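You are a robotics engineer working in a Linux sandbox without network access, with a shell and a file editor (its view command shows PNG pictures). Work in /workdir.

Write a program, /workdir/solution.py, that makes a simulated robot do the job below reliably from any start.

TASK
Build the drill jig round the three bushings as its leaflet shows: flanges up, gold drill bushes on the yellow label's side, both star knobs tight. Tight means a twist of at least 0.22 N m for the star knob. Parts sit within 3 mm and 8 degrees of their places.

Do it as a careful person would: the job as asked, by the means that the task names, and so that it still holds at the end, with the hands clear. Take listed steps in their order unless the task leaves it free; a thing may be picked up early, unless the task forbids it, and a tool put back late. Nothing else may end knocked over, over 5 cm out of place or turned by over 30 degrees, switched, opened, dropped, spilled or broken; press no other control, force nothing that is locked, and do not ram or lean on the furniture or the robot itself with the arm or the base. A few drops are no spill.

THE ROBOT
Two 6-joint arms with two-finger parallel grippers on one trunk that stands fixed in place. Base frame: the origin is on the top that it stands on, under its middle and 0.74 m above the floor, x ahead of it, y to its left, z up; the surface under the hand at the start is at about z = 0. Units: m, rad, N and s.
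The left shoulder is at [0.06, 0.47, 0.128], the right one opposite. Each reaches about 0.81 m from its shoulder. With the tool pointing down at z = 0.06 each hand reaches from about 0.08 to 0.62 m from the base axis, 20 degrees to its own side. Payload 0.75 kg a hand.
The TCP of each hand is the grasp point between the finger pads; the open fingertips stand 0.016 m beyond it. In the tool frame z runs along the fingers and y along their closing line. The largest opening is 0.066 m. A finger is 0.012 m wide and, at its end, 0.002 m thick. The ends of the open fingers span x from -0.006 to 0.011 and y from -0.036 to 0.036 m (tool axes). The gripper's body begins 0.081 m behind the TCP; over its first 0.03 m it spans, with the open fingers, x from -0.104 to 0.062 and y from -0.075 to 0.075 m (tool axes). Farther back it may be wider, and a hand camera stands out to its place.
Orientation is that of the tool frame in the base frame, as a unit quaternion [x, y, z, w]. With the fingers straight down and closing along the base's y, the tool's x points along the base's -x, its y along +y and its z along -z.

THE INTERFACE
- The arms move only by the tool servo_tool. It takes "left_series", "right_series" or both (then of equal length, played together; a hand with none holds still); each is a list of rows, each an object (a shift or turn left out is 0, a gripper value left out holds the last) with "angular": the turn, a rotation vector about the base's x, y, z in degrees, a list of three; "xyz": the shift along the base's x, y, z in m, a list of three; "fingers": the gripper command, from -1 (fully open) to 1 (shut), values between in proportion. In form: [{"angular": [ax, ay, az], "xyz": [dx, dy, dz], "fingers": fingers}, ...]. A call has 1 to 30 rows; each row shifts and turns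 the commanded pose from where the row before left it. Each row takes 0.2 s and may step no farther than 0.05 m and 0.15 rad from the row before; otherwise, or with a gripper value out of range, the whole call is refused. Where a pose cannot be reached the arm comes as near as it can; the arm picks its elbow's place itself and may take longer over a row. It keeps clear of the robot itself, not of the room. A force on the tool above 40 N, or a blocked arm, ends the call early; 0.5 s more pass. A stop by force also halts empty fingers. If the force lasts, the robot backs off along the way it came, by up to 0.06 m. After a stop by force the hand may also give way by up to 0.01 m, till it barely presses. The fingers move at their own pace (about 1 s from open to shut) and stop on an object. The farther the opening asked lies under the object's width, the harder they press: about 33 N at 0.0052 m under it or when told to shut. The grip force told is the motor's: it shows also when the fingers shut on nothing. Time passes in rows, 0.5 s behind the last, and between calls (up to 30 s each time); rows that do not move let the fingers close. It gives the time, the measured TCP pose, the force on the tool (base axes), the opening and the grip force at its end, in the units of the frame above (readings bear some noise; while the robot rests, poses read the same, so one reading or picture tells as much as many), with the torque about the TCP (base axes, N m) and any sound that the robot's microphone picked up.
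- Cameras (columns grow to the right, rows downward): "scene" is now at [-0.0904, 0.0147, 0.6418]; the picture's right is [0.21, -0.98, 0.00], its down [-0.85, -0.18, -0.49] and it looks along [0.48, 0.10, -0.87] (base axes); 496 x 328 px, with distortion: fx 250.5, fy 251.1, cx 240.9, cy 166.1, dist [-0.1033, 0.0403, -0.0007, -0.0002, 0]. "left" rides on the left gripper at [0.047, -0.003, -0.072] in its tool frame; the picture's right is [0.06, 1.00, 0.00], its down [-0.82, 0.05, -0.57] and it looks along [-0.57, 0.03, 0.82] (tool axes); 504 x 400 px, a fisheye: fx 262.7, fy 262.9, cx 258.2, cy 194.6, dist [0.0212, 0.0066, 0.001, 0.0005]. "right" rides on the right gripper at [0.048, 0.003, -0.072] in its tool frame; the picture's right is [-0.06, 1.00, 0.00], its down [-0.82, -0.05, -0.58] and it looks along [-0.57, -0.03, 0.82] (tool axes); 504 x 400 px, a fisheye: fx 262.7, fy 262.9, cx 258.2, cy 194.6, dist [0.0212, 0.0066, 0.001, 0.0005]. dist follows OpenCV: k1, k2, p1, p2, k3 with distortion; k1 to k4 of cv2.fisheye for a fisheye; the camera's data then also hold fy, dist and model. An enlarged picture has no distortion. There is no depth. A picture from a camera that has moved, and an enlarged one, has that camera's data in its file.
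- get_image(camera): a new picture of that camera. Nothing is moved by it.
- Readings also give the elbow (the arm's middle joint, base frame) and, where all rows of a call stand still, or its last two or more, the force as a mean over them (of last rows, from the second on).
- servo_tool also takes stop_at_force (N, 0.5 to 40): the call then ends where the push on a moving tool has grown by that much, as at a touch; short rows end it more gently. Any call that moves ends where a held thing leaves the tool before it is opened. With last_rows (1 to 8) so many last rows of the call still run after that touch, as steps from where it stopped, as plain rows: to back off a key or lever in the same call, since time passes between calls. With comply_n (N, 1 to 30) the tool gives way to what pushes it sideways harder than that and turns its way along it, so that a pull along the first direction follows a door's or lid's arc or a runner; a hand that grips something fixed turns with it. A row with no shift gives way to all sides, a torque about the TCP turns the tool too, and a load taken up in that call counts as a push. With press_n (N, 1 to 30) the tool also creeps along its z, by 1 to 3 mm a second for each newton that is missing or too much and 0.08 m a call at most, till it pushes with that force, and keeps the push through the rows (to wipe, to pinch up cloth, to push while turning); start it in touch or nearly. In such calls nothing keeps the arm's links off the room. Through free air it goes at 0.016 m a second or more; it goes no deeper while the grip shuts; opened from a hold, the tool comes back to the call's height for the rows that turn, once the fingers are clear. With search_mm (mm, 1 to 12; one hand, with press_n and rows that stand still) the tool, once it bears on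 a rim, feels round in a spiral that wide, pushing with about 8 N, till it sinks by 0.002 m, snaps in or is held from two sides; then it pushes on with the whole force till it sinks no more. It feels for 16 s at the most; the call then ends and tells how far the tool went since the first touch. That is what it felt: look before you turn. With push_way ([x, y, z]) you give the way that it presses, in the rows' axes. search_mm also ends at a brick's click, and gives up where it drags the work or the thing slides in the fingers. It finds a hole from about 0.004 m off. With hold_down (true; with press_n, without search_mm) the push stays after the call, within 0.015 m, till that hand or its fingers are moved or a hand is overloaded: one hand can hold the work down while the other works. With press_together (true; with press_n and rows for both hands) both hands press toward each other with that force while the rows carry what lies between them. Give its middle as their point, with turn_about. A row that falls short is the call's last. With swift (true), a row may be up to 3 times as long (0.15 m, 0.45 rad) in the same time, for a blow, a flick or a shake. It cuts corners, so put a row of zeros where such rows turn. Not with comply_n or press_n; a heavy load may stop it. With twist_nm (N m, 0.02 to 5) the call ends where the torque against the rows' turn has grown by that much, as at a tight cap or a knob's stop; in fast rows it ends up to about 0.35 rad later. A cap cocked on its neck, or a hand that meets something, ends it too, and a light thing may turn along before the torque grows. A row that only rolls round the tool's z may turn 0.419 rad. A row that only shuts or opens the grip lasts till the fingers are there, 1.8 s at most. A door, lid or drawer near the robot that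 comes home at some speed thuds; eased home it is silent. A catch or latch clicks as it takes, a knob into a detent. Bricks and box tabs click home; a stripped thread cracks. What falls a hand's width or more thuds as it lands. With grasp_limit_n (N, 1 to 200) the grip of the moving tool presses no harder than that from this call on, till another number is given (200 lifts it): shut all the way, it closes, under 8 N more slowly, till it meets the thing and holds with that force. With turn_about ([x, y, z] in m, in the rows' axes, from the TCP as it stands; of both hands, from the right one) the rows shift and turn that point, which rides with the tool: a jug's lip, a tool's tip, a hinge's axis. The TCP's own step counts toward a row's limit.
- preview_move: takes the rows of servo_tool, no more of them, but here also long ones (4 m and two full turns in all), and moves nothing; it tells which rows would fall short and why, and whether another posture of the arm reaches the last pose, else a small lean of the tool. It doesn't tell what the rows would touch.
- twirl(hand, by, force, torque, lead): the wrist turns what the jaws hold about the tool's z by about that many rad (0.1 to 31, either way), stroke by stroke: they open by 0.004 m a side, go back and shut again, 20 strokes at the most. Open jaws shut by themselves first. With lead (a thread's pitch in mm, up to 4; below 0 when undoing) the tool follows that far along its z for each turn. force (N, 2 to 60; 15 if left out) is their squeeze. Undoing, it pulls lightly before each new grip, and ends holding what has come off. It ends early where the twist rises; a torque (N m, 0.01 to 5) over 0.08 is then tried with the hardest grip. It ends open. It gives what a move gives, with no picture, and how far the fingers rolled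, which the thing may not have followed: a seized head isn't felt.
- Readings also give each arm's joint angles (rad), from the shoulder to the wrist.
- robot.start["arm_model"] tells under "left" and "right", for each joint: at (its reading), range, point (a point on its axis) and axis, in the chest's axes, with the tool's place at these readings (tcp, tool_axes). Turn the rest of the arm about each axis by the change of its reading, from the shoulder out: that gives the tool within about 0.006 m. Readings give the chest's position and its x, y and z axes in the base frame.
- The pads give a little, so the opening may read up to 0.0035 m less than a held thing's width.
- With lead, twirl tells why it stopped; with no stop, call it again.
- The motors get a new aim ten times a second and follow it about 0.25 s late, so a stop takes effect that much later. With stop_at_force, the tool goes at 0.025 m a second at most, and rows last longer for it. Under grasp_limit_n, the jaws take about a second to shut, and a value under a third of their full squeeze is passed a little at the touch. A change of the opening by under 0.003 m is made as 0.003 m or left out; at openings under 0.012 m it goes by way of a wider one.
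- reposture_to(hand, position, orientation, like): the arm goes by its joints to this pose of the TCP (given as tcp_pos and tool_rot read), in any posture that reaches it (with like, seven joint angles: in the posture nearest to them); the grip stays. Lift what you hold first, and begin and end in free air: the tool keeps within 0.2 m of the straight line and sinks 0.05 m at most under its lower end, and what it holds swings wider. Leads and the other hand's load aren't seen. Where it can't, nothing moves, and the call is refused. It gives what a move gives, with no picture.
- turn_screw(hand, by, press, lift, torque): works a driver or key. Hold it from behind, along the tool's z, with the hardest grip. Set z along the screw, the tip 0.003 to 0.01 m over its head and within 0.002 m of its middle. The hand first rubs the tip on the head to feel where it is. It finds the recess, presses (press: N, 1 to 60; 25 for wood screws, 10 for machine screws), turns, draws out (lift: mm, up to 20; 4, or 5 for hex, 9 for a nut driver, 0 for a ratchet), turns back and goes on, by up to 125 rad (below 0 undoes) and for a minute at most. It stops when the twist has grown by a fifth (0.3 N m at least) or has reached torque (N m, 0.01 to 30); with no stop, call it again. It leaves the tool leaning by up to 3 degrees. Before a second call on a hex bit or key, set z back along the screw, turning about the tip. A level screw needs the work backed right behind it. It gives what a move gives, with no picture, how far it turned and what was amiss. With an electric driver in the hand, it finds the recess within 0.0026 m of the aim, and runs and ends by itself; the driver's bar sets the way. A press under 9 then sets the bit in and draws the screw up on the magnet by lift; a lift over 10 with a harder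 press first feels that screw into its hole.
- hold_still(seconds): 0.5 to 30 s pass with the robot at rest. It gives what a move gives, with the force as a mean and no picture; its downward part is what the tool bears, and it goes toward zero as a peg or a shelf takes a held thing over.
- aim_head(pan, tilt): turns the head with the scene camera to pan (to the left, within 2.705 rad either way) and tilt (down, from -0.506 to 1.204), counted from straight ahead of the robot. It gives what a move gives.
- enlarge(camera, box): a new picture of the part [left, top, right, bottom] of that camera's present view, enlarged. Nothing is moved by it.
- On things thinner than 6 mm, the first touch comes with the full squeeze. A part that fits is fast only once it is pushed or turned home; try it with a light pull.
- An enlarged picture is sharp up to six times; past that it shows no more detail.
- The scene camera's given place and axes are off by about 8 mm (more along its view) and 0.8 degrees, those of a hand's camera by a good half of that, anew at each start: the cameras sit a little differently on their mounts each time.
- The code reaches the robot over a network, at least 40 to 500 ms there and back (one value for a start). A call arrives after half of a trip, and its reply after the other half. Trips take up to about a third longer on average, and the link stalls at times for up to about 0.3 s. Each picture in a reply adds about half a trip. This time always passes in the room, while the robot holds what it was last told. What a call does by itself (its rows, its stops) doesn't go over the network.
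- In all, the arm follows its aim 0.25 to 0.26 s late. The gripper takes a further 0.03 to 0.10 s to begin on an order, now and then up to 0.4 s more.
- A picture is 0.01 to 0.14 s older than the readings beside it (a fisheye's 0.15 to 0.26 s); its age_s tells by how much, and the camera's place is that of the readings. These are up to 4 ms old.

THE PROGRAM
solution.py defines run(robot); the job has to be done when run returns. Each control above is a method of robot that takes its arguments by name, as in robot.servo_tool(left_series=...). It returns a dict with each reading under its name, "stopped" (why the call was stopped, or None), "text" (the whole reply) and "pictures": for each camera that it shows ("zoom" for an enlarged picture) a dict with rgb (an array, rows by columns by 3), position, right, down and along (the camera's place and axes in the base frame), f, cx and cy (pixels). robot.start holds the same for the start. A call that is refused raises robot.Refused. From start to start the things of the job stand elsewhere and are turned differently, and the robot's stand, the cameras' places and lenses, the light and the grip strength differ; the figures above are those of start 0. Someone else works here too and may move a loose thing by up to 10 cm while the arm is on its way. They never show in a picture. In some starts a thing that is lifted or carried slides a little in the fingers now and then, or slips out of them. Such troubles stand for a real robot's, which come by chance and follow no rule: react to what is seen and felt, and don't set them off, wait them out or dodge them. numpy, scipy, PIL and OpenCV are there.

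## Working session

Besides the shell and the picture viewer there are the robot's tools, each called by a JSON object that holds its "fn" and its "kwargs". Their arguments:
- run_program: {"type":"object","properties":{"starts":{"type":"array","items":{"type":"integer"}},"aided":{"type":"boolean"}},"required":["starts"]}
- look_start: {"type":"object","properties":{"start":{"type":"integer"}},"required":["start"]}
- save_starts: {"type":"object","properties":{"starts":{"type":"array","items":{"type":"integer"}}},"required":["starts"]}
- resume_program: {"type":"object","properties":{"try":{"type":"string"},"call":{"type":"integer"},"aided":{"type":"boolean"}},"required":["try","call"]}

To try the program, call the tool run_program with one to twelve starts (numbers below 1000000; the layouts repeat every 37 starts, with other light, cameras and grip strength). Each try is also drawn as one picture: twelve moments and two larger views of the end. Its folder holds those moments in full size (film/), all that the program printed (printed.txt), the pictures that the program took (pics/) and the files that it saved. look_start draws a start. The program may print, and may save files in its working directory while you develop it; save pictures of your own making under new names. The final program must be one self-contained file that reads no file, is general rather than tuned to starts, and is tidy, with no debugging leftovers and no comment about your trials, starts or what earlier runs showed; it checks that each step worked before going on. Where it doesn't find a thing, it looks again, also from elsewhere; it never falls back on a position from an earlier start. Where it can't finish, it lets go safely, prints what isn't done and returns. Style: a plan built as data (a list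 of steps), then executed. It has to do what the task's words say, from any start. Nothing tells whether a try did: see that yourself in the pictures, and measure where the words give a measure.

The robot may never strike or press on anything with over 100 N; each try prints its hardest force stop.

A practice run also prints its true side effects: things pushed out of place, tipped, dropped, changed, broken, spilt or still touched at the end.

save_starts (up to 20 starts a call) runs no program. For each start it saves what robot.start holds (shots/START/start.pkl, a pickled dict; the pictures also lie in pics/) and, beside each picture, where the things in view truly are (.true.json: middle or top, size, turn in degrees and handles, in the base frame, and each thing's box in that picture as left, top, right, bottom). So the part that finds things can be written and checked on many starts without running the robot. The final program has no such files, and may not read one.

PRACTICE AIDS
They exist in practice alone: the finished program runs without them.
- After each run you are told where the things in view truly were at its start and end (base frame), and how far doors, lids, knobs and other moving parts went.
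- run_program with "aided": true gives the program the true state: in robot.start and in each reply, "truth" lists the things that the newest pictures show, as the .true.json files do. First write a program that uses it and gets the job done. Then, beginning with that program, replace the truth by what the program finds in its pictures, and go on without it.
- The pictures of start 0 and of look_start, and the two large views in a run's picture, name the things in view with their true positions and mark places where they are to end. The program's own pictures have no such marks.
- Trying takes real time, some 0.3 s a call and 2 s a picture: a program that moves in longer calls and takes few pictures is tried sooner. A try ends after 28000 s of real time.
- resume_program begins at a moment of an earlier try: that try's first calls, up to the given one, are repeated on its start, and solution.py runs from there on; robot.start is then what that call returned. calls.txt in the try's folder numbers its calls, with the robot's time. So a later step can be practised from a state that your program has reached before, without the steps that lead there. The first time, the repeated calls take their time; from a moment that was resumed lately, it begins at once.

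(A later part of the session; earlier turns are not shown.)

```bash
cd /workdir/dev; cat src/35_survey.py src/50_planner.py
```

```text
# ---------------------------------------------------------------- finding things

def sharpened(robot, camera, wide, points, counts, focal=800.0):
    """The part of a picture that shows the points, stitched from so many enlargements across and down."""
    pixels, tiles = np.clip(wide.pixels(points), 0, wide.size), []
    xs, ys = (np.linspace(a, b, n + 1) for a, b, n in zip(pixels.min(0), pixels.max(0), counts))
    for (left, right), (top, bottom) in itertools.product(zip(xs, xs[1:]), zip(ys, ys[1:])):
        corners = np.clip([left - 3, top - 3, right + 3, bottom + 3], 0, np.tile(wide.size, 2))
        tiles.append(Picture(robot.enlarge(camera=camera, box=[int(v) for v in corners])["pictures"]["zoom"], wide.T))
    picture = stitch(wide, tiles, focal)
    picture.blockers = list(wide.blockers)
    return picture


def stitch(wide, tiles, focal):
    """One picture from enlarged tiles, each brought to the exposure of the wide picture."""
    boxes = [(np.array([[0, 0], tile.size]) - tile.centre) * focal / tile.f for tile in tiles]
    low, high = np.min(boxes, (0, 1)), np.max(boxes, (0, 1))
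    rgb = np.zeros((*(high - low).astype(int)[::-1], 3), np.uint8)
    for tile, corners in zip(tiles, boxes):
        own = grid(*(np.arange(10, n - 10, 12) for n in tile.size))
        same = np.clip(wide.pixels(tile.T[:3, 3] + tile.rays(own)), 0, wide.size - 1).astype(int)
        gain = np.median((wide.rgb[same[:, 1], same[:, 0]] + 1.0) / (tile.rgb[own[:, 1], own[:, 0]] + 1.0), 0)
        warp = np.c_[np.diag(focal / tile.f), corners[0] - low]
        cv2.warpAffine(np.uint8(np.minimum(tile.rgb * gain, 255)), warp, rgb.shape[1::-1], rgb, cv2.INTER_LINEAR,
                       cv2.BORDER_TRANSPARENT)
    right, down, along, position = wide.told[:3].T
    return Picture({"rgb": rgb, "f": focal, "cx": -low[0], "cy": -low[1], "position": position,
                    "right": right, "down": down, "along": along}, wide.T)


def colours(picture):
    """Masks of the colours, judged against the grey bench."""
    bench = picture.pixels(grid(np.linspace(0.1, 0.5, 30), np.linspace(-0.45, 0.45, 40), [0]))
    x, y = bench[picture.holds(bench)].astype(int).T
    light, redness, blueness = np.moveaxis(picture.tones - np.median(picture.tones[y, x], 0), -1, 0)
    return {"green": (redness < -0.12) & (blueness < 0.12),
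            "blue": (blueness > 0.25) & (redness < -0.1),
            "wood": (redness > 0.15) & (blueness < -0.25),
            "red": redness > 0.55,
            "gold": (redness < 0.55) & (blueness < -0.35),
            "black": (light < -0.3) & (np.abs(redness) < 0.3) & (np.abs(blueness) < 0.4),
            "grey": (np.abs(redness) < 0.2) & (np.abs(blueness) < 0.3)}


def share(picture, mask, points):
    """The share of the points that show on the mask."""
    pixels = picture.pixels(points)
    x, y = np.round(pixels[picture.holds(pixels)]).astype(int).T
    return mask[y, x].mean() if len(x) else 0.0


def find_large(picture, kind, mask, mark, turns):
    """Finds a large thing from a patch of its colour, which lies about the point mark of its frame."""
    closed = cv2.morphologyEx(np.uint8(mask), cv2.MORPH_CLOSE, np.ones((3, 3)))
    _, patches, stats, _ = cv2.connectedComponentsWithStats(closed)
    guesses = []
    for patch in 1 + np.argsort(-stats[1:, cv2.CC_STAT_AREA])[:8]:
        spots = picture.on_level(np.argwhere(patches == patch)[:, ::-1], mark[2])[:, :2]
        centre, sides, angle = cv2.minAreaRect(np.float32(spots))
        if 0.08 < max(sides) < 0.4 and norm(centre) < 0.9:
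            along = np.radians(angle + 90 * (sides[1] > sides[0]))
            for turn, twist in itertools.product(turns, (-0.06, -0.03, 0, 0.03, 0.06)):
                T = standing(*centre, mark[2], along + turn + twist) @ pose(-np.array(mark))
                guesses.append(slide_onto(picture, kind.shape, T, 0.03))
    guesses.sort(key=lambda guess: -guess[1])
    fits = [refine(picture, kind.shape, T, slack((5, 5, 6), (1, 1, 2))) for T, _ in guesses[:3]]
    return max(fits, key=lambda fit: fit.support, default=Fit(pose()))


def label_side(picture, gold, T):
    """The base's pose with its label on the side where yellow shows, or None."""
    label = grid(np.linspace(-28, 28, 15), np.linspace(-37, -27, 5), [24]) * MM
    poses = [T, T @ standing(0, 0, 0, np.pi)]
    shares = [share(picture, gold, moved(T, label)) for T in poses]
    return poses[np.argmax(shares)] if abs(shares[0] - shares[1]) > 0.25 else None


def resting(kind, spot, level, pitch=0.0, yaw=0.0):
    """The pose of a thing that rests on a level with its middle over the spot and its top leaning towards yaw."""
    T = standing(*spot[:2], 0, yaw) @ pose(turn=(0, pitch, 0)) @ pose(-kind.shape.middle)
    return shifted(T, UP * (level + 0.3 * MM - moved(T, kind.shape.skin)[:, 2].min()))


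def level_under(spot, things):
    """The height of the highest slab under a spot, or of the bench."""
    slabs = [(SOLE if thing.kind is BASE else thing.kind.shape, thing.T) for thing in things
             if thing.kind in (BASE, RACK, PLATE)]
    return max([T[2, 3] + slab.height for slab, T in slabs
                if (np.abs(moved(inverse(T), spot)[:2]) < slab.half).all()], default=0.0)


def attitudes(kind):
    """The pitches and yaws to try for a kind."""
    for pitch in kind.pitches:
        period = 360 // len(kind.alike)
        for yaw in range(0, 360, 20) if pitch % 180 else range(0, period, 15):
            yield np.radians(pitch), np.radians(yaw)


def busy_spots(picture, known):
    """Pixels round which there are curved edges that no known thing explains, strongest first."""
    contrast = norm(cv2.morphologyEx(picture.tones, cv2.MORPH_GRADIENT, np.ones((3, 3))))
    field = picture.edge_field(1) * np.minimum(contrast / 0.3, 1)
    for thing in known:
        for x, y in np.round(picture.outline(thing.kind.shape, thing.T, 1)[1]).astype(int):
            field[y - 3:y + 4, x - 3:x + 4] = 0
    size = picture.pixel_size(picture.on_level(picture.size / 2, 0))
    strength, real, imaginary = (cv2.GaussianBlur(np.float32(part), (0, 0), 7 * MM / size)
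                                 for part in (np.abs(field), field.real, field.imag))
    busy = strength - np.hypot(real, imaginary)
    peaks = np.argwhere((busy == cv2.dilate(busy, np.ones((int(14 * MM / size),) * 2))) & (busy > 0.025))
    return peaks[np.argsort(-busy[tuple(peaks.T)]), ::-1]


def judge(picture, masks, kind, T):
    """Fits a resting thing to the picture and scores it by its edges all round and by its colour."""
    shape = kind.shape
    T = refine(picture, shape, T, slack((2, 2, 0.5), (0.5, 0.5, 8)), (2.5, 1.5)).T
    _, pixels, normals = picture.outline(shape, T, 1.5)
    eye = moved(inverse(T), picture.T[:3, 3])
    across = pixels + np.array([-1, 0, 1])[:, None, None] * normals * 0.8
    x, y = np.round(across).astype(int).T
    match = (picture.edge_field(1)[y, x].T * (normals @ [1, -1j]) ** 2).real.max(0)
    rays = picture.rays(np.vstack([pixels + 1.5 * normals, pixels - 1.5 * normals])) @ T[:3, :3]
    weight = np.where(shape.hides(eye + 2 * rays, eye).reshape(2, -1).all(0), 0.3, 1)
    facing = unit(pixels - picture.pixels(moved(T, shape.middle))) @ arc(1, 0, 0.75)[0][:, :2].T
    facing = np.maximum(facing, 0) ** 4 * weight[:, None]
    edges = np.sqrt(np.maximum(match @ facing / (facing.sum(0) + 0.5), 0)).mean() ** 2
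    skin = shape.skin[(shape.skin[:, 2] > kind.painted[0] * MM) & (shape.skin[:, 2] < kind.painted[1] * MM)]
    skin = skin[::len(skin) // 300 + 1]
    skin = skin[~shape.hides(skin + 0.5 * MM * unit(eye - skin), eye)]
    colour = min(1.0, share(picture, masks[kind.colour], moved(T, skin)) / 0.7)
    return Thing(kind, T, edges * colour * (1 if lean_of(T) < 0.2 else 0.95))


def guesses_at(picture, masks, pixel, kinds, known, reach):
    """For each kind and pitch, the best fit near a pixel."""
    found = []
    for kind in kinds:
        spot = picture.on_level(pixel, kind.shape.middle[2])
        if share(picture, masks[kind.colour], spot + grid(*[np.linspace(-reach, reach, 9)] * 2, [0])) < 0.04:
            continue
        level = level_under(picture.on_level(pixel, kind.shape.middle[2] + 0.012), known)
        spot = picture.on_level(pixel, kind.shape.middle[2] + level)
        for _, turns in itertools.groupby(attitudes(kind), lambda turn: turn[0]):
            tries = [slide_onto(picture, kind.shape, resting(kind, spot, level, *turn), reach) for turn in turns]
            tries.sort(key=lambda result: -result[1])
            found.append(max((judge(picture, masks, kind, T) for T, _ in tries[:3]), key=lambda thing: thing.score))
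    return found


def clash(a, b):
    """Whether two things would take up the same room."""
    if (a.kind is PLATE) != (b.kind is PLATE):
        return False
    return norm(a.middle - b.middle) < 0.75 * sum(t.kind.shape.high[0] for t in (a, b))


def find_small(picture, kinds, known, centre, reach):
    """Guesses at the small parts that lie within reach (in x and y) of a centre and are not known yet."""
    masks, guesses = colours(picture), []
    for pixel in busy_spots(picture, known):
        spot = picture.on_level(pixel, 0.012)
        explained = any(t.score > 0.6 and norm(picture.pixels(t.middle) - pixel) * picture.pixel_size(spot)
                        < t.kind.shape.high[0] for t in guesses + known if t.kind in SMALL)
        if not explained and (np.abs(spot[:2] - centre[:2]) < reach).all() and on_bench(spot) and picture.visible(spot[None])[0]:
            guesses += guesses_at(picture, masks, pixel, kinds, known, 0.014)
    return guesses


def on_bench(spot):
    return -0.1 < spot[0] < 0.64 and abs(spot[1]) < 0.63


def likeliest(guesses, wanted):
    """The best of the guesses, at most as many of each kind as wanted."""
    found = []
    for guess in sorted(guesses, key=lambda t: -t.score * t.kind.width ** 0.15):
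        if (guess.score > 0.4 and sum(t.kind is guess.kind for t in found) < wanted[guess.kind]
                and not any(clash(guess, t) for t in found)):
            found.append(guess)
    return found


# ---------------------------------------------------------------- choosing grips and ways

CRUISE = 0.125                      # nothing on the bench but the leaflet is this high
WALL = 0.64                         # the hands keep within this much to either side
LEANS = (0, 0.25, -0.25, 0.5, -0.5)
STEEP_LEANS = (0, 0.3, 0.5, 0.65, 0.75, 0.82, 0.88, -0.3, -0.5, -0.65, -0.72)
EASY = 2.5                          # a move that costs less than this is made as it is
TIPS = np.array([(9.5, 0, 16.9), (-0.5, 0, 16.9)]) * MM


def gripping(thing, R):
    """The tool's pose that has the axes R and pinches the thing at its waist, with the fingertips off the ground."""
    tool = pose(moved(thing.T, thing.waist[1]) - R @ thing.kind.pinch * MM, R)
    ground = moved(thing.T, thing.kind.shape.cloud)[:, 2].min()
    return shifted(tool, UP * max(ground + 0.8 * MM - moved(tool, TIPS)[:, 2].min(), 0))


def grips(thing):
    """The tool poses at which a thing can be pinched, each with the thing's pose as seen from it."""
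    kind, axis = thing.kind, thing.T[:3, 2]
    upturned = axis[2] < -0.9
    if abs(axis[2]) > 0.9:
        turns = itertools.product(yaw_of(thing.T) + np.radians(kind.holds), STEEP_LEANS if upturned else LEANS)
    else:
        turns = itertools.product(np.arctan2(axis[1], axis[0]) + np.array([0, np.pi]), STEEP_LEANS)
    for yaw, lean in turns:
        tool = gripping(thing, pointing(yaw, lean))
        yield tool, inverse(tool) @ facing(thing, tool)


def facing(thing, tool):
    """The thing's pose; a round thing is turned about its axis so that its y is the fingers' closing line."""
    if thing.kind.alike is not ROUND:
        return thing.T
    line = thing.T[:3, :3].T @ tool[:3, 1]
    return thing.T @ standing(0, 0, 0, np.arctan2(-line[0], line[1]))


def lowest(tool, hold=None, kind=None):
    """The height of the lowest point of the hand and of what it holds."""
    points = [hull.corners for hull in HAND] + [TIPS]
    if kind:
        points.append(moved(hold, kind.shape.bounds))
    return moved(tool, np.vstack(points))[:, 2].min()


def cruising(tool, hold=None, kind=None):
    """The pose straight above, high enough to cross the bench."""
    return shifted(tool, UP * max(CRUISE - lowest(tool, hold, kind), 0))


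class Room:
    """The things that a hand has to keep clear of."""

    def __init__(self, things, arms):
        solids = [(thing.kind.shape, thing.T) for thing in things] + robot_solids(arms)
        self.points = np.vstack([moved(T, shape.cloud) for shape, T in solids])
        self.tree = cKDTree(self.points)

    def gap(self, tool, hulls, radius, under=0.03):
        """The least distance between hulls in the tool's frame and anything near, down to so far under them."""
        corners = moved(tool, np.vstack([hull.corners for hull in hulls]))
        near = self.points[self.tree.query_ball_point(corners.mean(0), radius)]
        near = moved(inverse(tool), near[near[:, 2] > corners[:, 2].min() - under])
        return min(WALL - np.abs(corners[:, 1]).max(), *(hull.distance(near).min(initial=0.03) for hull in hulls))

    def hand_gap(self, tool):
        return min(self.gap(tool, HAND, 0.18), min(moved(tool, hull.corners)[:, 2].min() for hull in HAND))

    def crowding(self, tool, narrow, wide):
        """How tight it is for the hand with its fingers between two openings (mm); infinite where it won't fit."""
        tips = self.gap(tool, [member[0] for member in fingers(narrow, wide).members], 0.09, -0.5 * MM)
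        if tips < 1.5 * MM:
            return np.inf
        body = self.hand_gap(tool)
        return np.inf if body < 5 * MM else 300 * max(9 * MM - tips, 0) + 100 * max(22 * MM - body, 0)


def robot_solids(arms):
    return [(POLE, pose())] + [(ARM_FOOT, standing(*arm.shoulder[:2])) for arm in arms]


@dataclass
class Move:
    """One pick and place: the tool's pose and the fingers' opening at the pick, and the thing's pose at the end."""
    cost: float
    arm: Arm
    thing: Thing
    grip: np.ndarray
    opening: float
    goal: np.ndarray
    end: np.ndarray


def best_move(arms, things, thing, goals, turns, centre=None):
    """The cheapest way to bring a thing to one of the goals, turned by any of the turns (degrees), or None."""
    kind, room, costs = thing.kind, Room([other for other in things if other is not thing], arms), {}
    width = thing.waist[0]
    openings = [min(width + spare, OPENING / MM) for spare in (16, 9, 6)]

    def cost(arm, tool, hold, wide):
        key = (np.round(tool, 4) + 0.0).tobytes(), wide
        if (arm, key) not in costs:
            high = cruising(tool, hold, kind)
            strain = arm.strain(tool) + 0.3 * arm.strain(high)
            if strain < np.inf and key not in costs:
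                costs[key] = room.crowding(tool, width, wide) + (np.inf if room.hand_gap(high) < 0.012 else 0)
            costs[arm, key] = strain + costs.get(key, 0) + 6 * (1 + tool[2, 2]), arm.solve(tool)
        return costs[arm, key]

    best = None
    ends = [(goal, goal @ standing(0, 0, 0, turn)) for goal in goals for turn in np.radians(turns)]
    for arm, (grip, hold) in itertools.product(arms, grips(thing)):
        if kind is KNOB and centre is not None and grip[2, 2] > -0.99:
            continue
        first, opening = min((cost(arm, grip, hold, wide)[0] + 0.5 * k ** 2, wide) for k, wide in enumerate(openings))
        if first >= (best.cost if best else np.inf):
            continue
        back, start = inverse(hold), arm.solve(grip)
        for goal, end in ends:
            release = end @ back
            if release[2, 2] > -0.55:
                continue
            second, finish = cost(arm, release, hold, openings[1])
            if first + second < (best.cost if best else np.inf):
                total = first + second + 0.05 * (norm(finish - start) + norm(start - arm.q))
                if centre is not None:
                    total += 0.4 + 3 * release[:2, 0] @ (centre[:2] - release[:2, 3])
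                if not best or total < best.cost:
                    best = Move(total, arm, thing, grip, opening * MM, goal, end)
    return best


def free_spots(arms, things, thing, towards):
    """Free places on the bench for a thing, the best for its way on towards a point first."""
    room = Room([other for other in things if other is not thing], arms)
    spots = grid(np.arange(0.1, 0.5, 0.02), np.arange(-0.44, 0.45, 0.02), [0])
    space = cKDTree(room.points[:, :2]).query(spots[:, :2])[0] - thing.kind.shape.high[0]
    away = norm(spots - thing.middle)
    cost = 0.5 * away - 4 * np.minimum(space, 0.06) + (away < 0.1) * thing.upright
    for point in (thing.middle, towards):
        shoulder = min((arm.shoulder[:2] for arm in arms), key=lambda shoulder: norm(shoulder - point[:2]))
        cost += 8 * np.maximum(np.abs(norm(spots[:, :2] - shoulder) - 0.39) - 0.13, 0)
    chosen = []
    for k in np.argsort(cost):
        if space[k] > 0.018 and len(chosen) < 8 and all(norm(spots[k] - spot) > 0.05 for spot in chosen):
            chosen.append(spots[k])
    return chosen


def route(arms, things, thing, goals, centre):
    """The first move of the easiest way to one of the goals, or to any free place if there are none."""
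    kind, others = thing.kind, [other for other in things if other is not thing]
    direct = best_move(arms, things, thing, goals, kind.alike, centre) if thing.upright else None
    if direct and direct.cost < EASY or kind is PLATE:
        return direct
    limit = direct.cost - 0.7 if direct else np.inf
    spots = free_spots(arms, things, thing, goals[0][:3, 3] if goals else thing.middle)
    for spot in spots[:3 if direct else None] if lean_of(thing.T) < 2.7 else ():
        there = Thing(kind, standing(*spot))
        first = best_move(arms, things, thing, [there.T], ROUND)
        if first and first.cost < limit:
            second = best_move(arms, others, there, goals, kind.alike, centre) if goals else first
            if second and second.cost < limit:
                return first
    if thing.upright:
        return direct
    pitch = np.radians(kind.pitches[1] if lean_of(thing.T) < 2.7 else 90)
    for spot, yaw in itertools.product(spots[:4], np.radians(ROUND[::3])):
        there = Thing(kind, resting(kind, spot, 0, pitch, yaw))
        first = best_move(arms, things, thing, [there.T], (0, 180))
        if first and best_move(arms, others, there, [standing(*spot)], ROUND):
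            return first
    return None


def clearing(arms, things, loose, thing, goals, centre):
    """A move that takes away a loose neighbour which keeps the hands from the thing, or None."""
    near = [other for other in loose if other is not thing and other.kind is not PLATE
            and norm(other.middle - thing.middle) < 0.1]
    if near and route(arms, [t for t in things if t not in near], thing, goals, centre):
        for other in sorted(near, key=lambda other: norm(other.middle - thing.middle)):
            move = route(arms, things, other, [], centre)
            if move:
                return move
    return None
```

```bash
cd /workdir/dev; cat src/30_vision.py dbg.py util.py
```

```text
# ---------------------------------------------------------------- pictures and model fitting

class Picture:
    """A camera picture with its lens and its pose T in the base frame."""

    def __init__(self, data, T=None):
        self.rgb = np.asarray(data["rgb"])
        self.size = np.array(self.rgb.shape[1::-1])
        self.told = pose(data["position"],
                         Rotation.from_matrix(np.c_[data["right"], data["down"], data["along"]]).as_matrix())
        self.T = self.told if T is None else T
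        self.f = np.array([data["f"], data.get("fy", data["f"])])
        self.centre = np.array([data["cx"], data["cy"]])
        self.model, self.dist = data.get("model"), data.get("dist")
        self.blockers = []
        logs = cv2.GaussianBlur(np.log(self.rgb.astype(np.float32) + 25), (0, 0), 0.8)
        self.tones = logs @ np.float32([[1 / 3, 1, -0.5], [1 / 3, -1, -0.5], [1 / 3, 0, 1]])
        self.light = cv2.GaussianBlur((self.rgb.astype(np.float32) / 255) ** 2.2, (0, 0), 0.8)
        self.fields = {}

    def lens(self, points):
        """Pixels of points given in the camera's frame."""
        xy, z = points[..., :2], points[..., 2:]
        if self.model == "fisheye":
            r = norm(xy)[..., None] + 1e-12
            t = np.arctan2(r, z)
            xy = xy / r * t * np.polyval([*self.dist[::-1], 1], t * t)
        else:
            xy = xy / np.maximum(z, MM)
            if self.model == "radial":
                xy = xy * np.polyval([self.dist[1], self.dist[0], 1], (xy * xy).sum(-1, keepdims=True))
        return xy * self.f + self.centre

    def pixels(self, points):
        return self.lens(moved(inverse(self.T), points))

    def rays(self, pixels):
        """Directions, in the base frame, in which the pixels look."""
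        xy = (np.asarray(pixels, float) - self.centre) / self.f
        r = norm(xy)[..., None] + 1e-12
        t = r
        if self.model:
            terms = self.dist[::-1] if self.model == "fisheye" else self.dist[1::-1]
            for _ in range(8):
                t = r / np.polyval([*terms, 1], t * t)
        t = t if self.model == "fisheye" else np.arctan(t)
        return np.concatenate([xy / r * np.sin(t), np.cos(t)], -1) @ self.T[:3, :3].T

    def on_level(self, pixels, z):
        way = self.rays(pixels)
        return self.T[:3, 3] + way * (z - self.T[2, 3]) / np.minimum(way[..., 2:], -0.01)

    def pixel_size(self, point):
        depth = moved(inverse(self.T), point)
        return (norm(depth) if self.model == "fisheye" else max(depth[2], 0.01)) / self.f[0]

    def holds(self, pixels, margin=3):
        return ((pixels >= margin) & (pixels < self.size - 1 - margin)).all(-1)

    def edge_field(self, shrink):
        """Strength (0 to 1) and doubled direction of the edges, as complex numbers."""
        if shrink not in self.fields:
            tones = self.tones
            if shrink > 1:
                tones = cv2.GaussianBlur(tones, (0, 0), 0.4 * shrink)[::shrink, ::shrink]
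            slope = cv2.Scharr(tones, cv2.CV_32F, 1, 0) + 1j * cv2.Scharr(tones, cv2.CV_32F, 0, 1)
            field = (slope * slope).sum(-1) / 32 ** 2
            power = np.abs(field).astype(np.float32)
            floor = 0.015 ** 2 + 4 * np.median(power)
            self.fields[shrink] = (field / (cv2.dilate(power, np.ones((3, 3))) + floor)).astype(np.complex64)
        return self.fields[shrink]

    def visible(self, points):
        """Which of the points no known solid hides."""
        free = np.ones(len(points), bool)
        for shape, T in self.blockers:
            back = inverse(T)
            free &= ~shape.hides(moved(back, points), moved(back, self.T[:3, 3]))
        return free

    def outline(self, shape, T, spacing=4):
        """The shape's edges in view: points in its own frame, their pixels and their normals there."""
        eye = moved(inverse(T), self.T[:3, 3])
        nearest = moved(T, np.clip(moved(inverse(T), self.T[:3, 3]), shape.low, shape.high))
        points, tangents = shape.edges(eye, spacing * norm(nearest - self.T[:3, 3]) / self.f[0])
        keep = self.holds(self.pixels(moved(T, points)))
        keep[keep] = ~shape.hides(points[keep], eye)
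        keep[keep] = self.visible(moved(T, points[keep]))
        points, tangents = points[keep], tangents[keep]
        pixels = self.pixels(moved(T, points))
        along = unit(self.pixels(moved(T, points + 0.1 * MM * tangents)) - pixels)
        return points, pixels, along[:, ::-1] * [-1, 1]

    def nearest_edges(self, pixels, normals, reach):
        """How far along each normal the best edge lies, and whether there is one."""
        t = np.arange(-reach - 1.5, reach + 1.6, 0.5)
        spots = pixels[:, None] + t[:, None] * normals[:, None]
        side = normals[:, None, ::-1] * [-1, 1]
        strip = sum(cv2.remap(self.light, np.float32(spots + k * side), None, cv2.INTER_CUBIC, None, cv2.BORDER_REPLICATE)
                    for k in (-1, 0, 1)) / 3
        slope, t = norm(strip[:, 2:] - strip[:, :-2]), t[2:-2]
        before, at, after = slope[:, :-2], slope[:, 1:-1], slope[:, 2:]
        contrast = at / (norm(strip[:, 2:-2]) + 0.03)
        merit = (at >= before) * (at > after) * (contrast > 0.05) * np.minimum(contrast, 0.2) * np.exp(-(t / reach) ** 2)
        best = np.arange(len(pixels)), merit.argmax(1)
        bend = np.minimum(before[best] - 2 * at[best] + after[best], -1e-9)
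        return t[best[1]] + 0.25 * (before[best] - after[best]) / bend, merit[best] > 0


@dataclass
class Fit:
    """A shape's pose as found in a picture."""
    T: np.ndarray
    support: float = 0.0
    count: int = 0
    information: np.ndarray = None


def best_shift(picture, pixels, normals, reach, shrink):
    """The pixel shift within reach that lays an outline best on the picture's edges, and its score."""
    if len(pixels) < 12:
        return np.zeros(2), 0.0
    r = int(np.ceil(reach / shrink))
    field = np.pad(picture.edge_field(shrink), r + 1)
    windows = np.lib.stride_tricks.sliding_window_view(field, (2 * r + 1, 2 * r + 1))
    total = np.zeros((2 * r + 1, 2 * r + 1), np.complex64)
    turns = ((normals[:, 0] - 1j * normals[:, 1]) ** 2).astype(np.complex64)
    for (x, y), turn in zip(np.round(pixels / shrink).astype(int) + 1, turns):
        total += turn * windows[y, x]
    row, column = np.unravel_index(total.real.argmax(), total.shape)
    return (np.array([column, row]) - r) * float(shrink), total.real[row, column] / len(pixels)


def slide_onto(picture, shape, T, reach, plane=UP):
    """Slides the shape in a plane, by up to reach (m), to where it suits the picture best."""
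    middle = moved(T, shape.middle)
    size = picture.pixel_size(middle)
    shrink = int(np.clip(round(max(reach / size / 25, 0.3 * MM / size)), 1, 4))
    _, pixels, normals = picture.outline(shape, T, 2 + 2 * shrink)
    shift, score = best_shift(picture, pixels, normals, reach / size, shrink)
    way = picture.rays(picture.pixels(middle) + shift)
    eye = picture.T[:3, 3]
    return shifted(T, eye + way * ((middle - eye) @ plane) / (way @ plane) - middle), score


def refine(picture, shape, T, slack, reaches=(5, 3, 2, 1.5)):
    """Fits the shape to the picture's edges. slack is the covariance of its shift and turn (base axes)."""
    root = np.linalg.cholesky(slack + 1e-12 * np.eye(6))
    x = np.zeros(6)

    def placed(x):
        return nudged(T, root @ x)

    for reach in reaches:
        points, pixels, normals = picture.outline(shape, placed(x))
        if len(points) < 12:
            return Fit(T)
        offsets, found = picture.nearest_edges(pixels, normals, reach)
        world = moved(placed(x), points)
        arms = world - placed(x)[:3, 3]
        pull = np.stack([((picture.pixels(world + 1e-5 * e) - pixels) * normals).sum(1) for e in np.eye(3)], 1)
        jacobian = np.c_[pull, np.cross(arms, pull)] / 1e-5
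        A, dx = jacobian @ root, np.zeros(6)
        for spread in np.linspace(reach / 2, max(reach / 4, 0.5), 5):
            weight = found / (1 + ((offsets - A @ dx) / spread) ** 2) ** 2 * min(1, 100 / len(points)) / spread ** 2
            dx = np.linalg.solve(A.T * weight @ A + np.eye(6), A.T * weight @ offsets - x)
        x = x + dx
    close = found & (np.abs(offsets - A @ dx) < 1)
    return Fit(placed(x), close.mean(), int(close.sum()), jacobian.T * weight @ jacobian)


def slack(shift, turn, axes=np.eye(3)):
    """A covariance from the spreads of shift (mm) and turn (degrees) along the given axes."""
    frame = np.kron(np.eye(2), axes[:3, :3])
    return frame @ np.diag(np.r_[np.array(shift) * MM, np.radians(turn)] ** 2) @ frame.T


def locate(picture, shape, guesses, reach, doubt):
    """The best fit near any of the guessed poses, which may be off by reach (m) across the view."""
    view = unit(moved(guesses[0], shape.middle) - picture.T[:3, 3])
    tries = sorted((slide_onto(picture, shape, T, reach, view) for T in guesses), key=lambda result: -result[1])
    blur = max(1.0, 0.2 * MM / picture.pixel_size(moved(guesses[0], shape.middle)))
    reaches = [r * blur for r in (6, 4, 2.5)] + [1.5 * blur ** 0.5] * 2
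    return max((refine(picture, shape, T, doubt, reaches) for T, _ in tries[:3]), key=lambda fit: fit.support)


# ======== development only
import pickle, time, traceback, os
np.set_printoptions(precision=2, suppress=True, linewidth=200)
_LOG = open("log.txt", "w"); _J = []; _N = [0]; _CALL = [0]; _T = [0.0]
def log(*a):
    print("[%d]" % _CALL[0], *a, file=_LOG, flush=True)
def _draw(pic, items, name):
    im = np.ascontiguousarray(pic.rgb[..., ::-1]).copy()
    for shape, T in items:
        for u in pic.outline(shape, T, 6)[1]:
            cv2.circle(im, tuple(np.round(u * 8).astype(int)), 6, (0, 255, 0), -1, cv2.LINE_AA, 3)
    cv2.putText(im, name, (4, 16), 0, .5, (255, 0, 255), 1)
    cv2.imwrite("o%04d.jpg" % _CALL[0], im, [1, 88])
_locate = locate
def locate(picture, shape, guesses, reach, doubt):
    fit = _locate(picture, shape, guesses, reach, doubt)
    who = traceback.extract_stack(limit=2)[0].name
    d = difference(fit.T, guesses[len(guesses) // 2])
    log("   see", who, "sup %.2f n %d" % (fit.support, fit.count), "d", d[:3] * 1e3, np.degrees(d[3:]))
    _draw(picture, [(shape, fit.T)], "%d %s %.2f" % (_CALL[0], who, fit.support))
    return fit
def _wrap(cls, name, before=None, after=None, result=None):
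    f = getattr(cls, name)
    def g(self, *a, **k):
        if before: before(self, *a, **k)
        r = f(self, *a, **k)
        if after: after(self, *a, **k)
        if result: result(self, r, *a, **k)
        return r
    setattr(cls, name, g)
def _moved(self, T, step=0, free=True):
    d = difference(self.tool() @ (self.hold if self.held else pose()), T @ (self.hold if self.held else pose()))
    log("      move z %.1f" % (T[2, 3] * 1e3), "err", d[:3] * 1e3, np.degrees(d[3:]), "F", np.array(self.reply[self.side + "_force"]).round())
_wrap(Arm, "move", after=_moved)
_wrap(Arm, "wind_back", after=_moved)
_wrap(Arm, "spread", after=lambda s, w: log("      spread %.1f -> %.1f" % (w * 1e3, s.width * 1e3), s.reply[s.side + "_finger_force"]))
def _where(a):
    j = _J[-1]; T = inverse(j.base.T) @ a.tool() @ (a.hold if a.held else pose())
    return "at %s tilt %s yaw %.1f F %s" % (T[:3, 3] * 1e3, np.degrees(T[:2, 2]), np.degrees(yaw_of(T)), np.array(a.reply[a.side + "_force"]).round())
_wrap(Arm, "press", before=lambda s, f, **k: log("      PRESS from", _where(s)), after=lambda s, f, **k: log("      PRESS", f, k, _where(s)))
_wrap(Arm, "twist", after=lambda s, a, *r, **k: log("      twist %.2f roll %.2f Tz %.2f w %.1f" % (a, s.roll, s.torque(), s.width * 1e3), _where(s)))
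def _mv(m):
    return "%s %s at %s pitch %.0f lean %.2f yaw %.0f -> %s cost %.2f open %.0f" % (m.arm.side, m.thing.kind.name, (m.thing.middle * 1e3).round(), np.degrees(lean_of(m.thing.T)), -np.arcsin(np.clip(m.grip[2, 0], -1, 1)), np.degrees(yaw_of(m.grip)), (m.end[:3, 3] * 1e3).round(), m.cost, m.opening * 1e3)
_wrap(Job, "pick", before=lambda s, m: log("PICK t=%.0f" % _T[0], _mv(m)))
_wrap(Job, "insert", result=lambda s, r, a, p: log(" INSERT", r, (p[:3, 3] * 1e3).round(), _where(a)))
_wrap(Job, "set_down", before=lambda s, a, T: log(" SETDOWN"))
_wrap(Job, "tighten", before=lambda s, st: log("TIGHTEN"))
_wrap(Job, "let_go", before=lambda s, a, *r: log("  release", _where(a)))
_wrap(Job, "sight_held", after=lambda s, a: log("   hold", moved(a.hold, a.held.waist[1]) * 1e3, "axis", np.degrees(a.hold[:2, 2]), _where(a) if a.held.kind is PLATE else ""))
_wrap(Job, "sight_seat", result=lambda s, r, a, k, seat: log("  SEAT", k.name, "%.2f" % r[1].score, difference(r[1].T, seat_pose(seat))[:3] * 1e3, "%.1f" % np.degrees(difference(r[1].T, seat_pose(seat))[5])))
def _loose(s, p):
    _draw(p, [(t.kind.shape, t.T) for t in s.things()], "survey")
    log("LOOSE", len(s.loose), "of", sum(s.wanted().values()), "; ".join("%s %s %.0f %.2f" % (t.kind.name[:5], (t.middle * 1e3).round(), np.degrees(lean_of(t.T)), t.score) for t in s.loose))
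_wrap(Job, "find_loose", after=_loose)
_wrap(Job, "guesses_in", result=lambda s, r, p, k, c, reach: log("  guesses", c, "; ".join("%s %s %.0f %.2f" % (t.kind.name[:5], (t.middle * 1e3).round(), np.degrees(lean_of(t.T)), t.score) for t in r if t.score > 0.4) if reach is not np.inf else len(r)))
_LOOKS = {}
def _looked(a, *r):
    _LOOKS[_CALL[0]] = (a.side, a.q, a.width, a.hold if a.held else None); pickle.dump(_LOOKS, open("looks.pkl", "wb"))
_wrap(Arm, "look", after=_looked)
_follow = Arm.follow
def follow(self, path, free=True):
    try: _follow(self, path, free)
    except Trouble:
        log("      q", self.q, "wanted", path[-1], "err", difference(self.tool(), self.tool(path[-1])) * 1e3); raise
Arm.follow = follow
_wrap(Job, "get_ready", after=lambda s: log("READY base", s.base.T[:2, 3] * 1e3, np.degrees(yaw_of(s.base.T)), [a.errors * 1e3 for a in s.arms]))
_wrap(Job, "__init__", after=lambda s, r: _J.append(s))
_wrap(Trouble, "__init__", before=lambda s, *a: log("TROUBLE", *a))
_KINDS = [BASE, RACK, LEAFLET, PLATE, *SMALL]
def _state(job):
    th = lambda t: t and (_KINDS.index(t.kind), t.T, t.score)
    return dict(base=th(job.base), fixtures=[th(t) for t in job.fixtures], loose=[th(t) for t in job.loose], fitted=[(_KINDS.index(k), s, T) for (k, s), T in job.fitted.items()], corr=job.scene_correction,
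                tight=[s for _, s in job.tight], refuted=[th(t) for t in job.refuted],
                arms=[dict(errors=a.errors, mount=a.mount, bias=a.bias, way=a.way, aim=a.aim, shoulder=a.shoulder, upper=a.upper, doubt=a.doubt) for a in job.arms])
def _restore(job, st):
    th = lambda t: Thing(_KINDS[t[0]], t[1], t[2])
    job.base = th(st["base"]); job.fixtures = [th(t) for t in st["fixtures"]]; job.loose = [th(t) for t in st["loose"]]
    job.fitted = {(_KINDS[f[0]], f[1]): f[2] if len(f) > 2 else seat_pose(f[1]) for f in st["fitted"]}; job.scene_correction = st["corr"]
    job.tight = {(KNOB, s) for s in st.get("tight", [])}; job.refuted = [th(t) for t in st.get("refuted", [])]
    for a, d in zip(job.arms, st["arms"]): a.__dict__.update(d)
def _save(s, step):
    log("STATE"); pickle.dump(_state(s), open("st%04d.pkl" % _CALL[0], "wb"))
_wrap(Job, "fit", before=_save); _wrap(Job, "tighten", before=_save)
class _Robot:
    def __init__(self, r): self._r = r
    def __getattr__(self, name):
        f = getattr(self._r, name)
        if name in ("start", "Refused"): return f
        def g(**k):
            _CALL[0] += 1
            try: r = f(**k)
            except self._r.Refused as e:
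                log("REFUSED", name, e); raise
            _T[0] = r.get("clock", _T[0])
            extra = [l for l in r["text"].split("\n") if l and not l.startswith(("clock", "left_", "right_", "chest", "head pan", "stopped", "stops so far")) and "joints allow" not in l]
            if r.get("stopped") or (extra and name not in ("get_image", "enlarge")): log("     ", name, "STOP:", r.get("stopped"), extra)
            return r
        return g
_run = run
def run(robot):
    r = _Robot(robot); t0 = time.time()
    if RESUME:
        class R2(_Robot):
            start = dict(robot.start)
        st0 = pickle.loads(bytes.fromhex(RESUME[1])); R2.start.update(st0); r = R2(robot)
        def ready(job):
            _restore(job, pickle.loads(bytes.fromhex(RESUME[0]))); _CALL[0] = RESUME[2]
        Job.get_ready = ready
    try:
        _run(r)
    except BaseException as e:
        log(traceback.format_exc()[-1500:]); print("EXC", repr(e))
    j = _J[-1]
    log("END fitted", len(j.fitted), "real %.0f s" % (time.time() - t0)); print("fitted", len(j.fitted), "tight", len(j.tight), "real %.0f s" % (time.time() - t0))
import sys, json, pickle, glob
sys.path.insert(0,'/workdir/dev')
import lib
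from lib import *
np.set_printoptions(precision=4, suppress=True, linewidth=200)
def load(path):
    d=json.load(open(path.replace('.png','.json'))); d['rgb']=cv2.imread(path)[...,::-1].copy(); return d
def draw(pic,items,scale=1,gain=1.0,spacing=5):
    im=cv2.resize(pic.rgb,None,fx=scale,fy=scale,interpolation=cv2.INTER_CUBIC)
    if gain!=1: im=(255*(im/255.)**(1/gain)).astype(np.uint8)
    im=np.ascontiguousarray(im)
    for shape,T in items:
        for u in pic.outline(shape,T,spacing)[1]:
            cv2.circle(im,tuple(np.round(((u+.5)*scale-.5)*8).astype(int)),5,(0,255,0),-1,cv2.LINE_AA,3)
    return im
def sheet(ims,cols,out='/workdir/m.png'):
    h=max(i.shape[0] for i in ims); w=max(i.shape[1] for i in ims)
    W=np.zeros((h*((len(ims)+cols-1)//cols),w*cols,3),np.uint8)
    for k,i in enumerate(ims): W[h*(k//cols):h*(k//cols)+i.shape[0],w*(k%cols):w*(k%cols)+i.shape[1]]=i
    cv2.imwrite(out,W[...,::-1])
def scatter(sets,xr,yr,size=(250,220),title=''):
    im=np.full((size[1],size[0],3),255,np.uint8)
    f=lambda x,y:(int((x-xr[0])/(xr[1]-xr[0])*(size[0]-1)),int((yr[1]-y)/(yr[1]-yr[0])*(size[1]-1)))
    for rg,ax in((xr,0),(yr,1)):
        st=min([s for s in(.01,.02,.05,.1,.2,.5,1,2,5,10,20,50,100) if (rg[1]-rg[0])/s<=14])
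        for v in np.arange(np.ceil(rg[0]/st),rg[1]/st)*st:
            a,b=(f(v,yr[0]),f(v,yr[1])) if ax==0 else (f(xr[0],v),f(xr[1],v))
            cv2.line(im,a,b,(120,120,120) if abs(v)<1e-9 else (225,225,225))
        title+=' d%g'%st
    for (x,y),c in sets:
        for p in zip(np.atleast_1d(x),np.atleast_1d(y)): cv2.circle(im,f(*p),2,c,-1)
    cv2.putText(im,title,(3,12),0,0.4,(0,0,0)); cv2.rectangle(im,(0,0),(size[0]-1,size[1]-1),(0,0,0)); return im
def geofit(make,g,views,reaches=(5,4,3,2,1.5,1.5),fixed=(),spread=1.0,quiet=False):
    """views: list of [picture, T, slack]; returns g and refined poses"""
    g=np.array(g,float); g0=g.copy(); Ts=[v[1] for v in views]
    for reach in reaches:
        H=np.eye(len(g))/spread**2; b=H@(g0-g); sup=[]; sh=make(*g); shs=[make(*(g+1e-4*e)) for e in np.eye(len(g))]
        for k,(p,T0,sl) in enumerate(views):
            rr=reach*max(1,0.25*MM/p.pixel_size(Ts[k][:3,3]))
            f=refine(p,sh,Ts[k],sl,(rr,rr)); T=Ts[k]=f.T; sup.append(f.support)
            eye=moved(inverse(T),p.T[:3,3]); step=3.013*norm(np.clip(eye,sh.low,sh.high)-eye)/p.f[0]
            pts,tan=sh.edges(eye,step); w=moved(T,pts); u=p.pixels(w)
            keep=p.holds(u)&~sh.hides(pts,eye)&p.visible(w)
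            n=unit(p.pixels(moved(T,pts+1e-4*tan))-u)[:,::-1]*[-1,1]
            d,ok=p.nearest_edges(u,n,rr); cols=[]
            for j,s2 in enumerate(shs):
                p2=s2.edges(eye,step)[0]
                cols.append(((p.pixels(moved(T,p2))-u)*n).sum(1)/1e-4 if len(p2)==len(pts) and j not in fixed else 0*d)
            pull=np.stack([((p.pixels(w+1e-5*e)-u)*n).sum(1) for e in np.eye(3)],1)/1e-5
            A=np.c_[pull,np.cross(w-T[:3,3],pull)]@np.linalg.cholesky(sl+1e-12*np.eye(6)); G=np.stack(cols,1)
            s=max(rr/3,.5); W=keep*ok/(1+(d/s)**2)**2/s**2
            P=np.linalg.inv(A.T*W@A+np.eye(6)); B=G.T*W@A
            H+=G.T*W@G-B@P@B.T; b+=G.T*W@d-B@P@(A.T*W@d)
        g=g+np.linalg.solve(H,b)
        if not quiet: print(reach,g.round(2),np.mean(sup).round(2))
    print('+-',np.sqrt(np.diag(np.linalg.inv(H))).round(2))
    return g,Ts
def truth(s):
    T={}
    for c in ['scene','left','right']:
        for t in json.load(open(f'/workdir/shots/{s}/pics/000_{c}.true.json'))['things']: T[(t['name'],tuple(t['centre']))]=t
    return list(T.values())
def true_pose(s,name):
    t=[t for t in truth(s) if t['name']==name][0]; return standing(*t['centre'][:2],0,np.radians(t['yaw']))
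def crop(p,T,r,im):
    c=p.pixels(T[:3,3]).astype(int); return im[max(0,c[1]-r[1]):c[1]+r[1],max(0,c[0]-r[0]):c[0]+r[0]]
class _R: pass
def job_of(run,n=None):
    d=glob.glob('/workdir/runs/'+run+'*')[0] if not run.startswith('/') else run
    r=_R(); r.start=dict(pickle.load(open('/workdir/shots/1/start.pkl','rb'))); j=Job(r)
    fs=sorted(glob.glob(d+'/st*.pkl')); f=[x for x in fs if n is None or int(x[-8:-4])<=n]; st=pickle.load(open(f[-1] if f else fs[0],'rb'))
    kinds=[BASE,RACK,LEAFLET,PLATE,*SMALL]; th=lambda t:Thing(kinds[t[0]],t[1],t[2])
    j.base=th(st['base']); j.fixtures=[th(t) for t in st['fixtures']]; j.loose=[th(t) for t in st['loose']]; j.fitted={(kinds[f[0]],f[1]):f[2] if len(f)>2 else seat_pose(f[1]) for f in st['fitted']}; j.scene_correction=st['corr']
    for a,x in zip(j.arms,st['arms']): a.__dict__.update(x)
    j.dir=d; return j
def pic_of(j,call,side=None,width=None):
    cs=[int(l.split()[0]) for l in open(j.dir+'/calls.txt') if 'get_image' in l or 'enlarge' in l]
    fs=sorted([f for f in glob.glob(j.dir+'/pics/*.png') if '/000_' not in f],key=lambda f:int(f.split('/')[-1].split('_')[0]))
    f=fs[len(fs)-len(cs)+cs.index(call)]; p=Picture(load(f))
    import os
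    if os.path.exists(j.dir+'/looks.pkl'):
        side,q,width,hold=pickle.load(open(j.dir+'/looks.pkl','rb'))[call]; a=j.arms[side=='right']; a.q=q; p.hold=hold; width=round(width*1e3,1)
    else:
        a=j.arms[{'left':0,'right':1}[side or f.split('_')[-1][:-4]]]; a.q=a.unchain(p.told@inverse(a.told_mount))
    p.T=a.tool()@a.mount; p.arm=a; p.tool=a.tool()
    if width: p.blockers=[(fingers(width,width),a.tool())]
    return p
```

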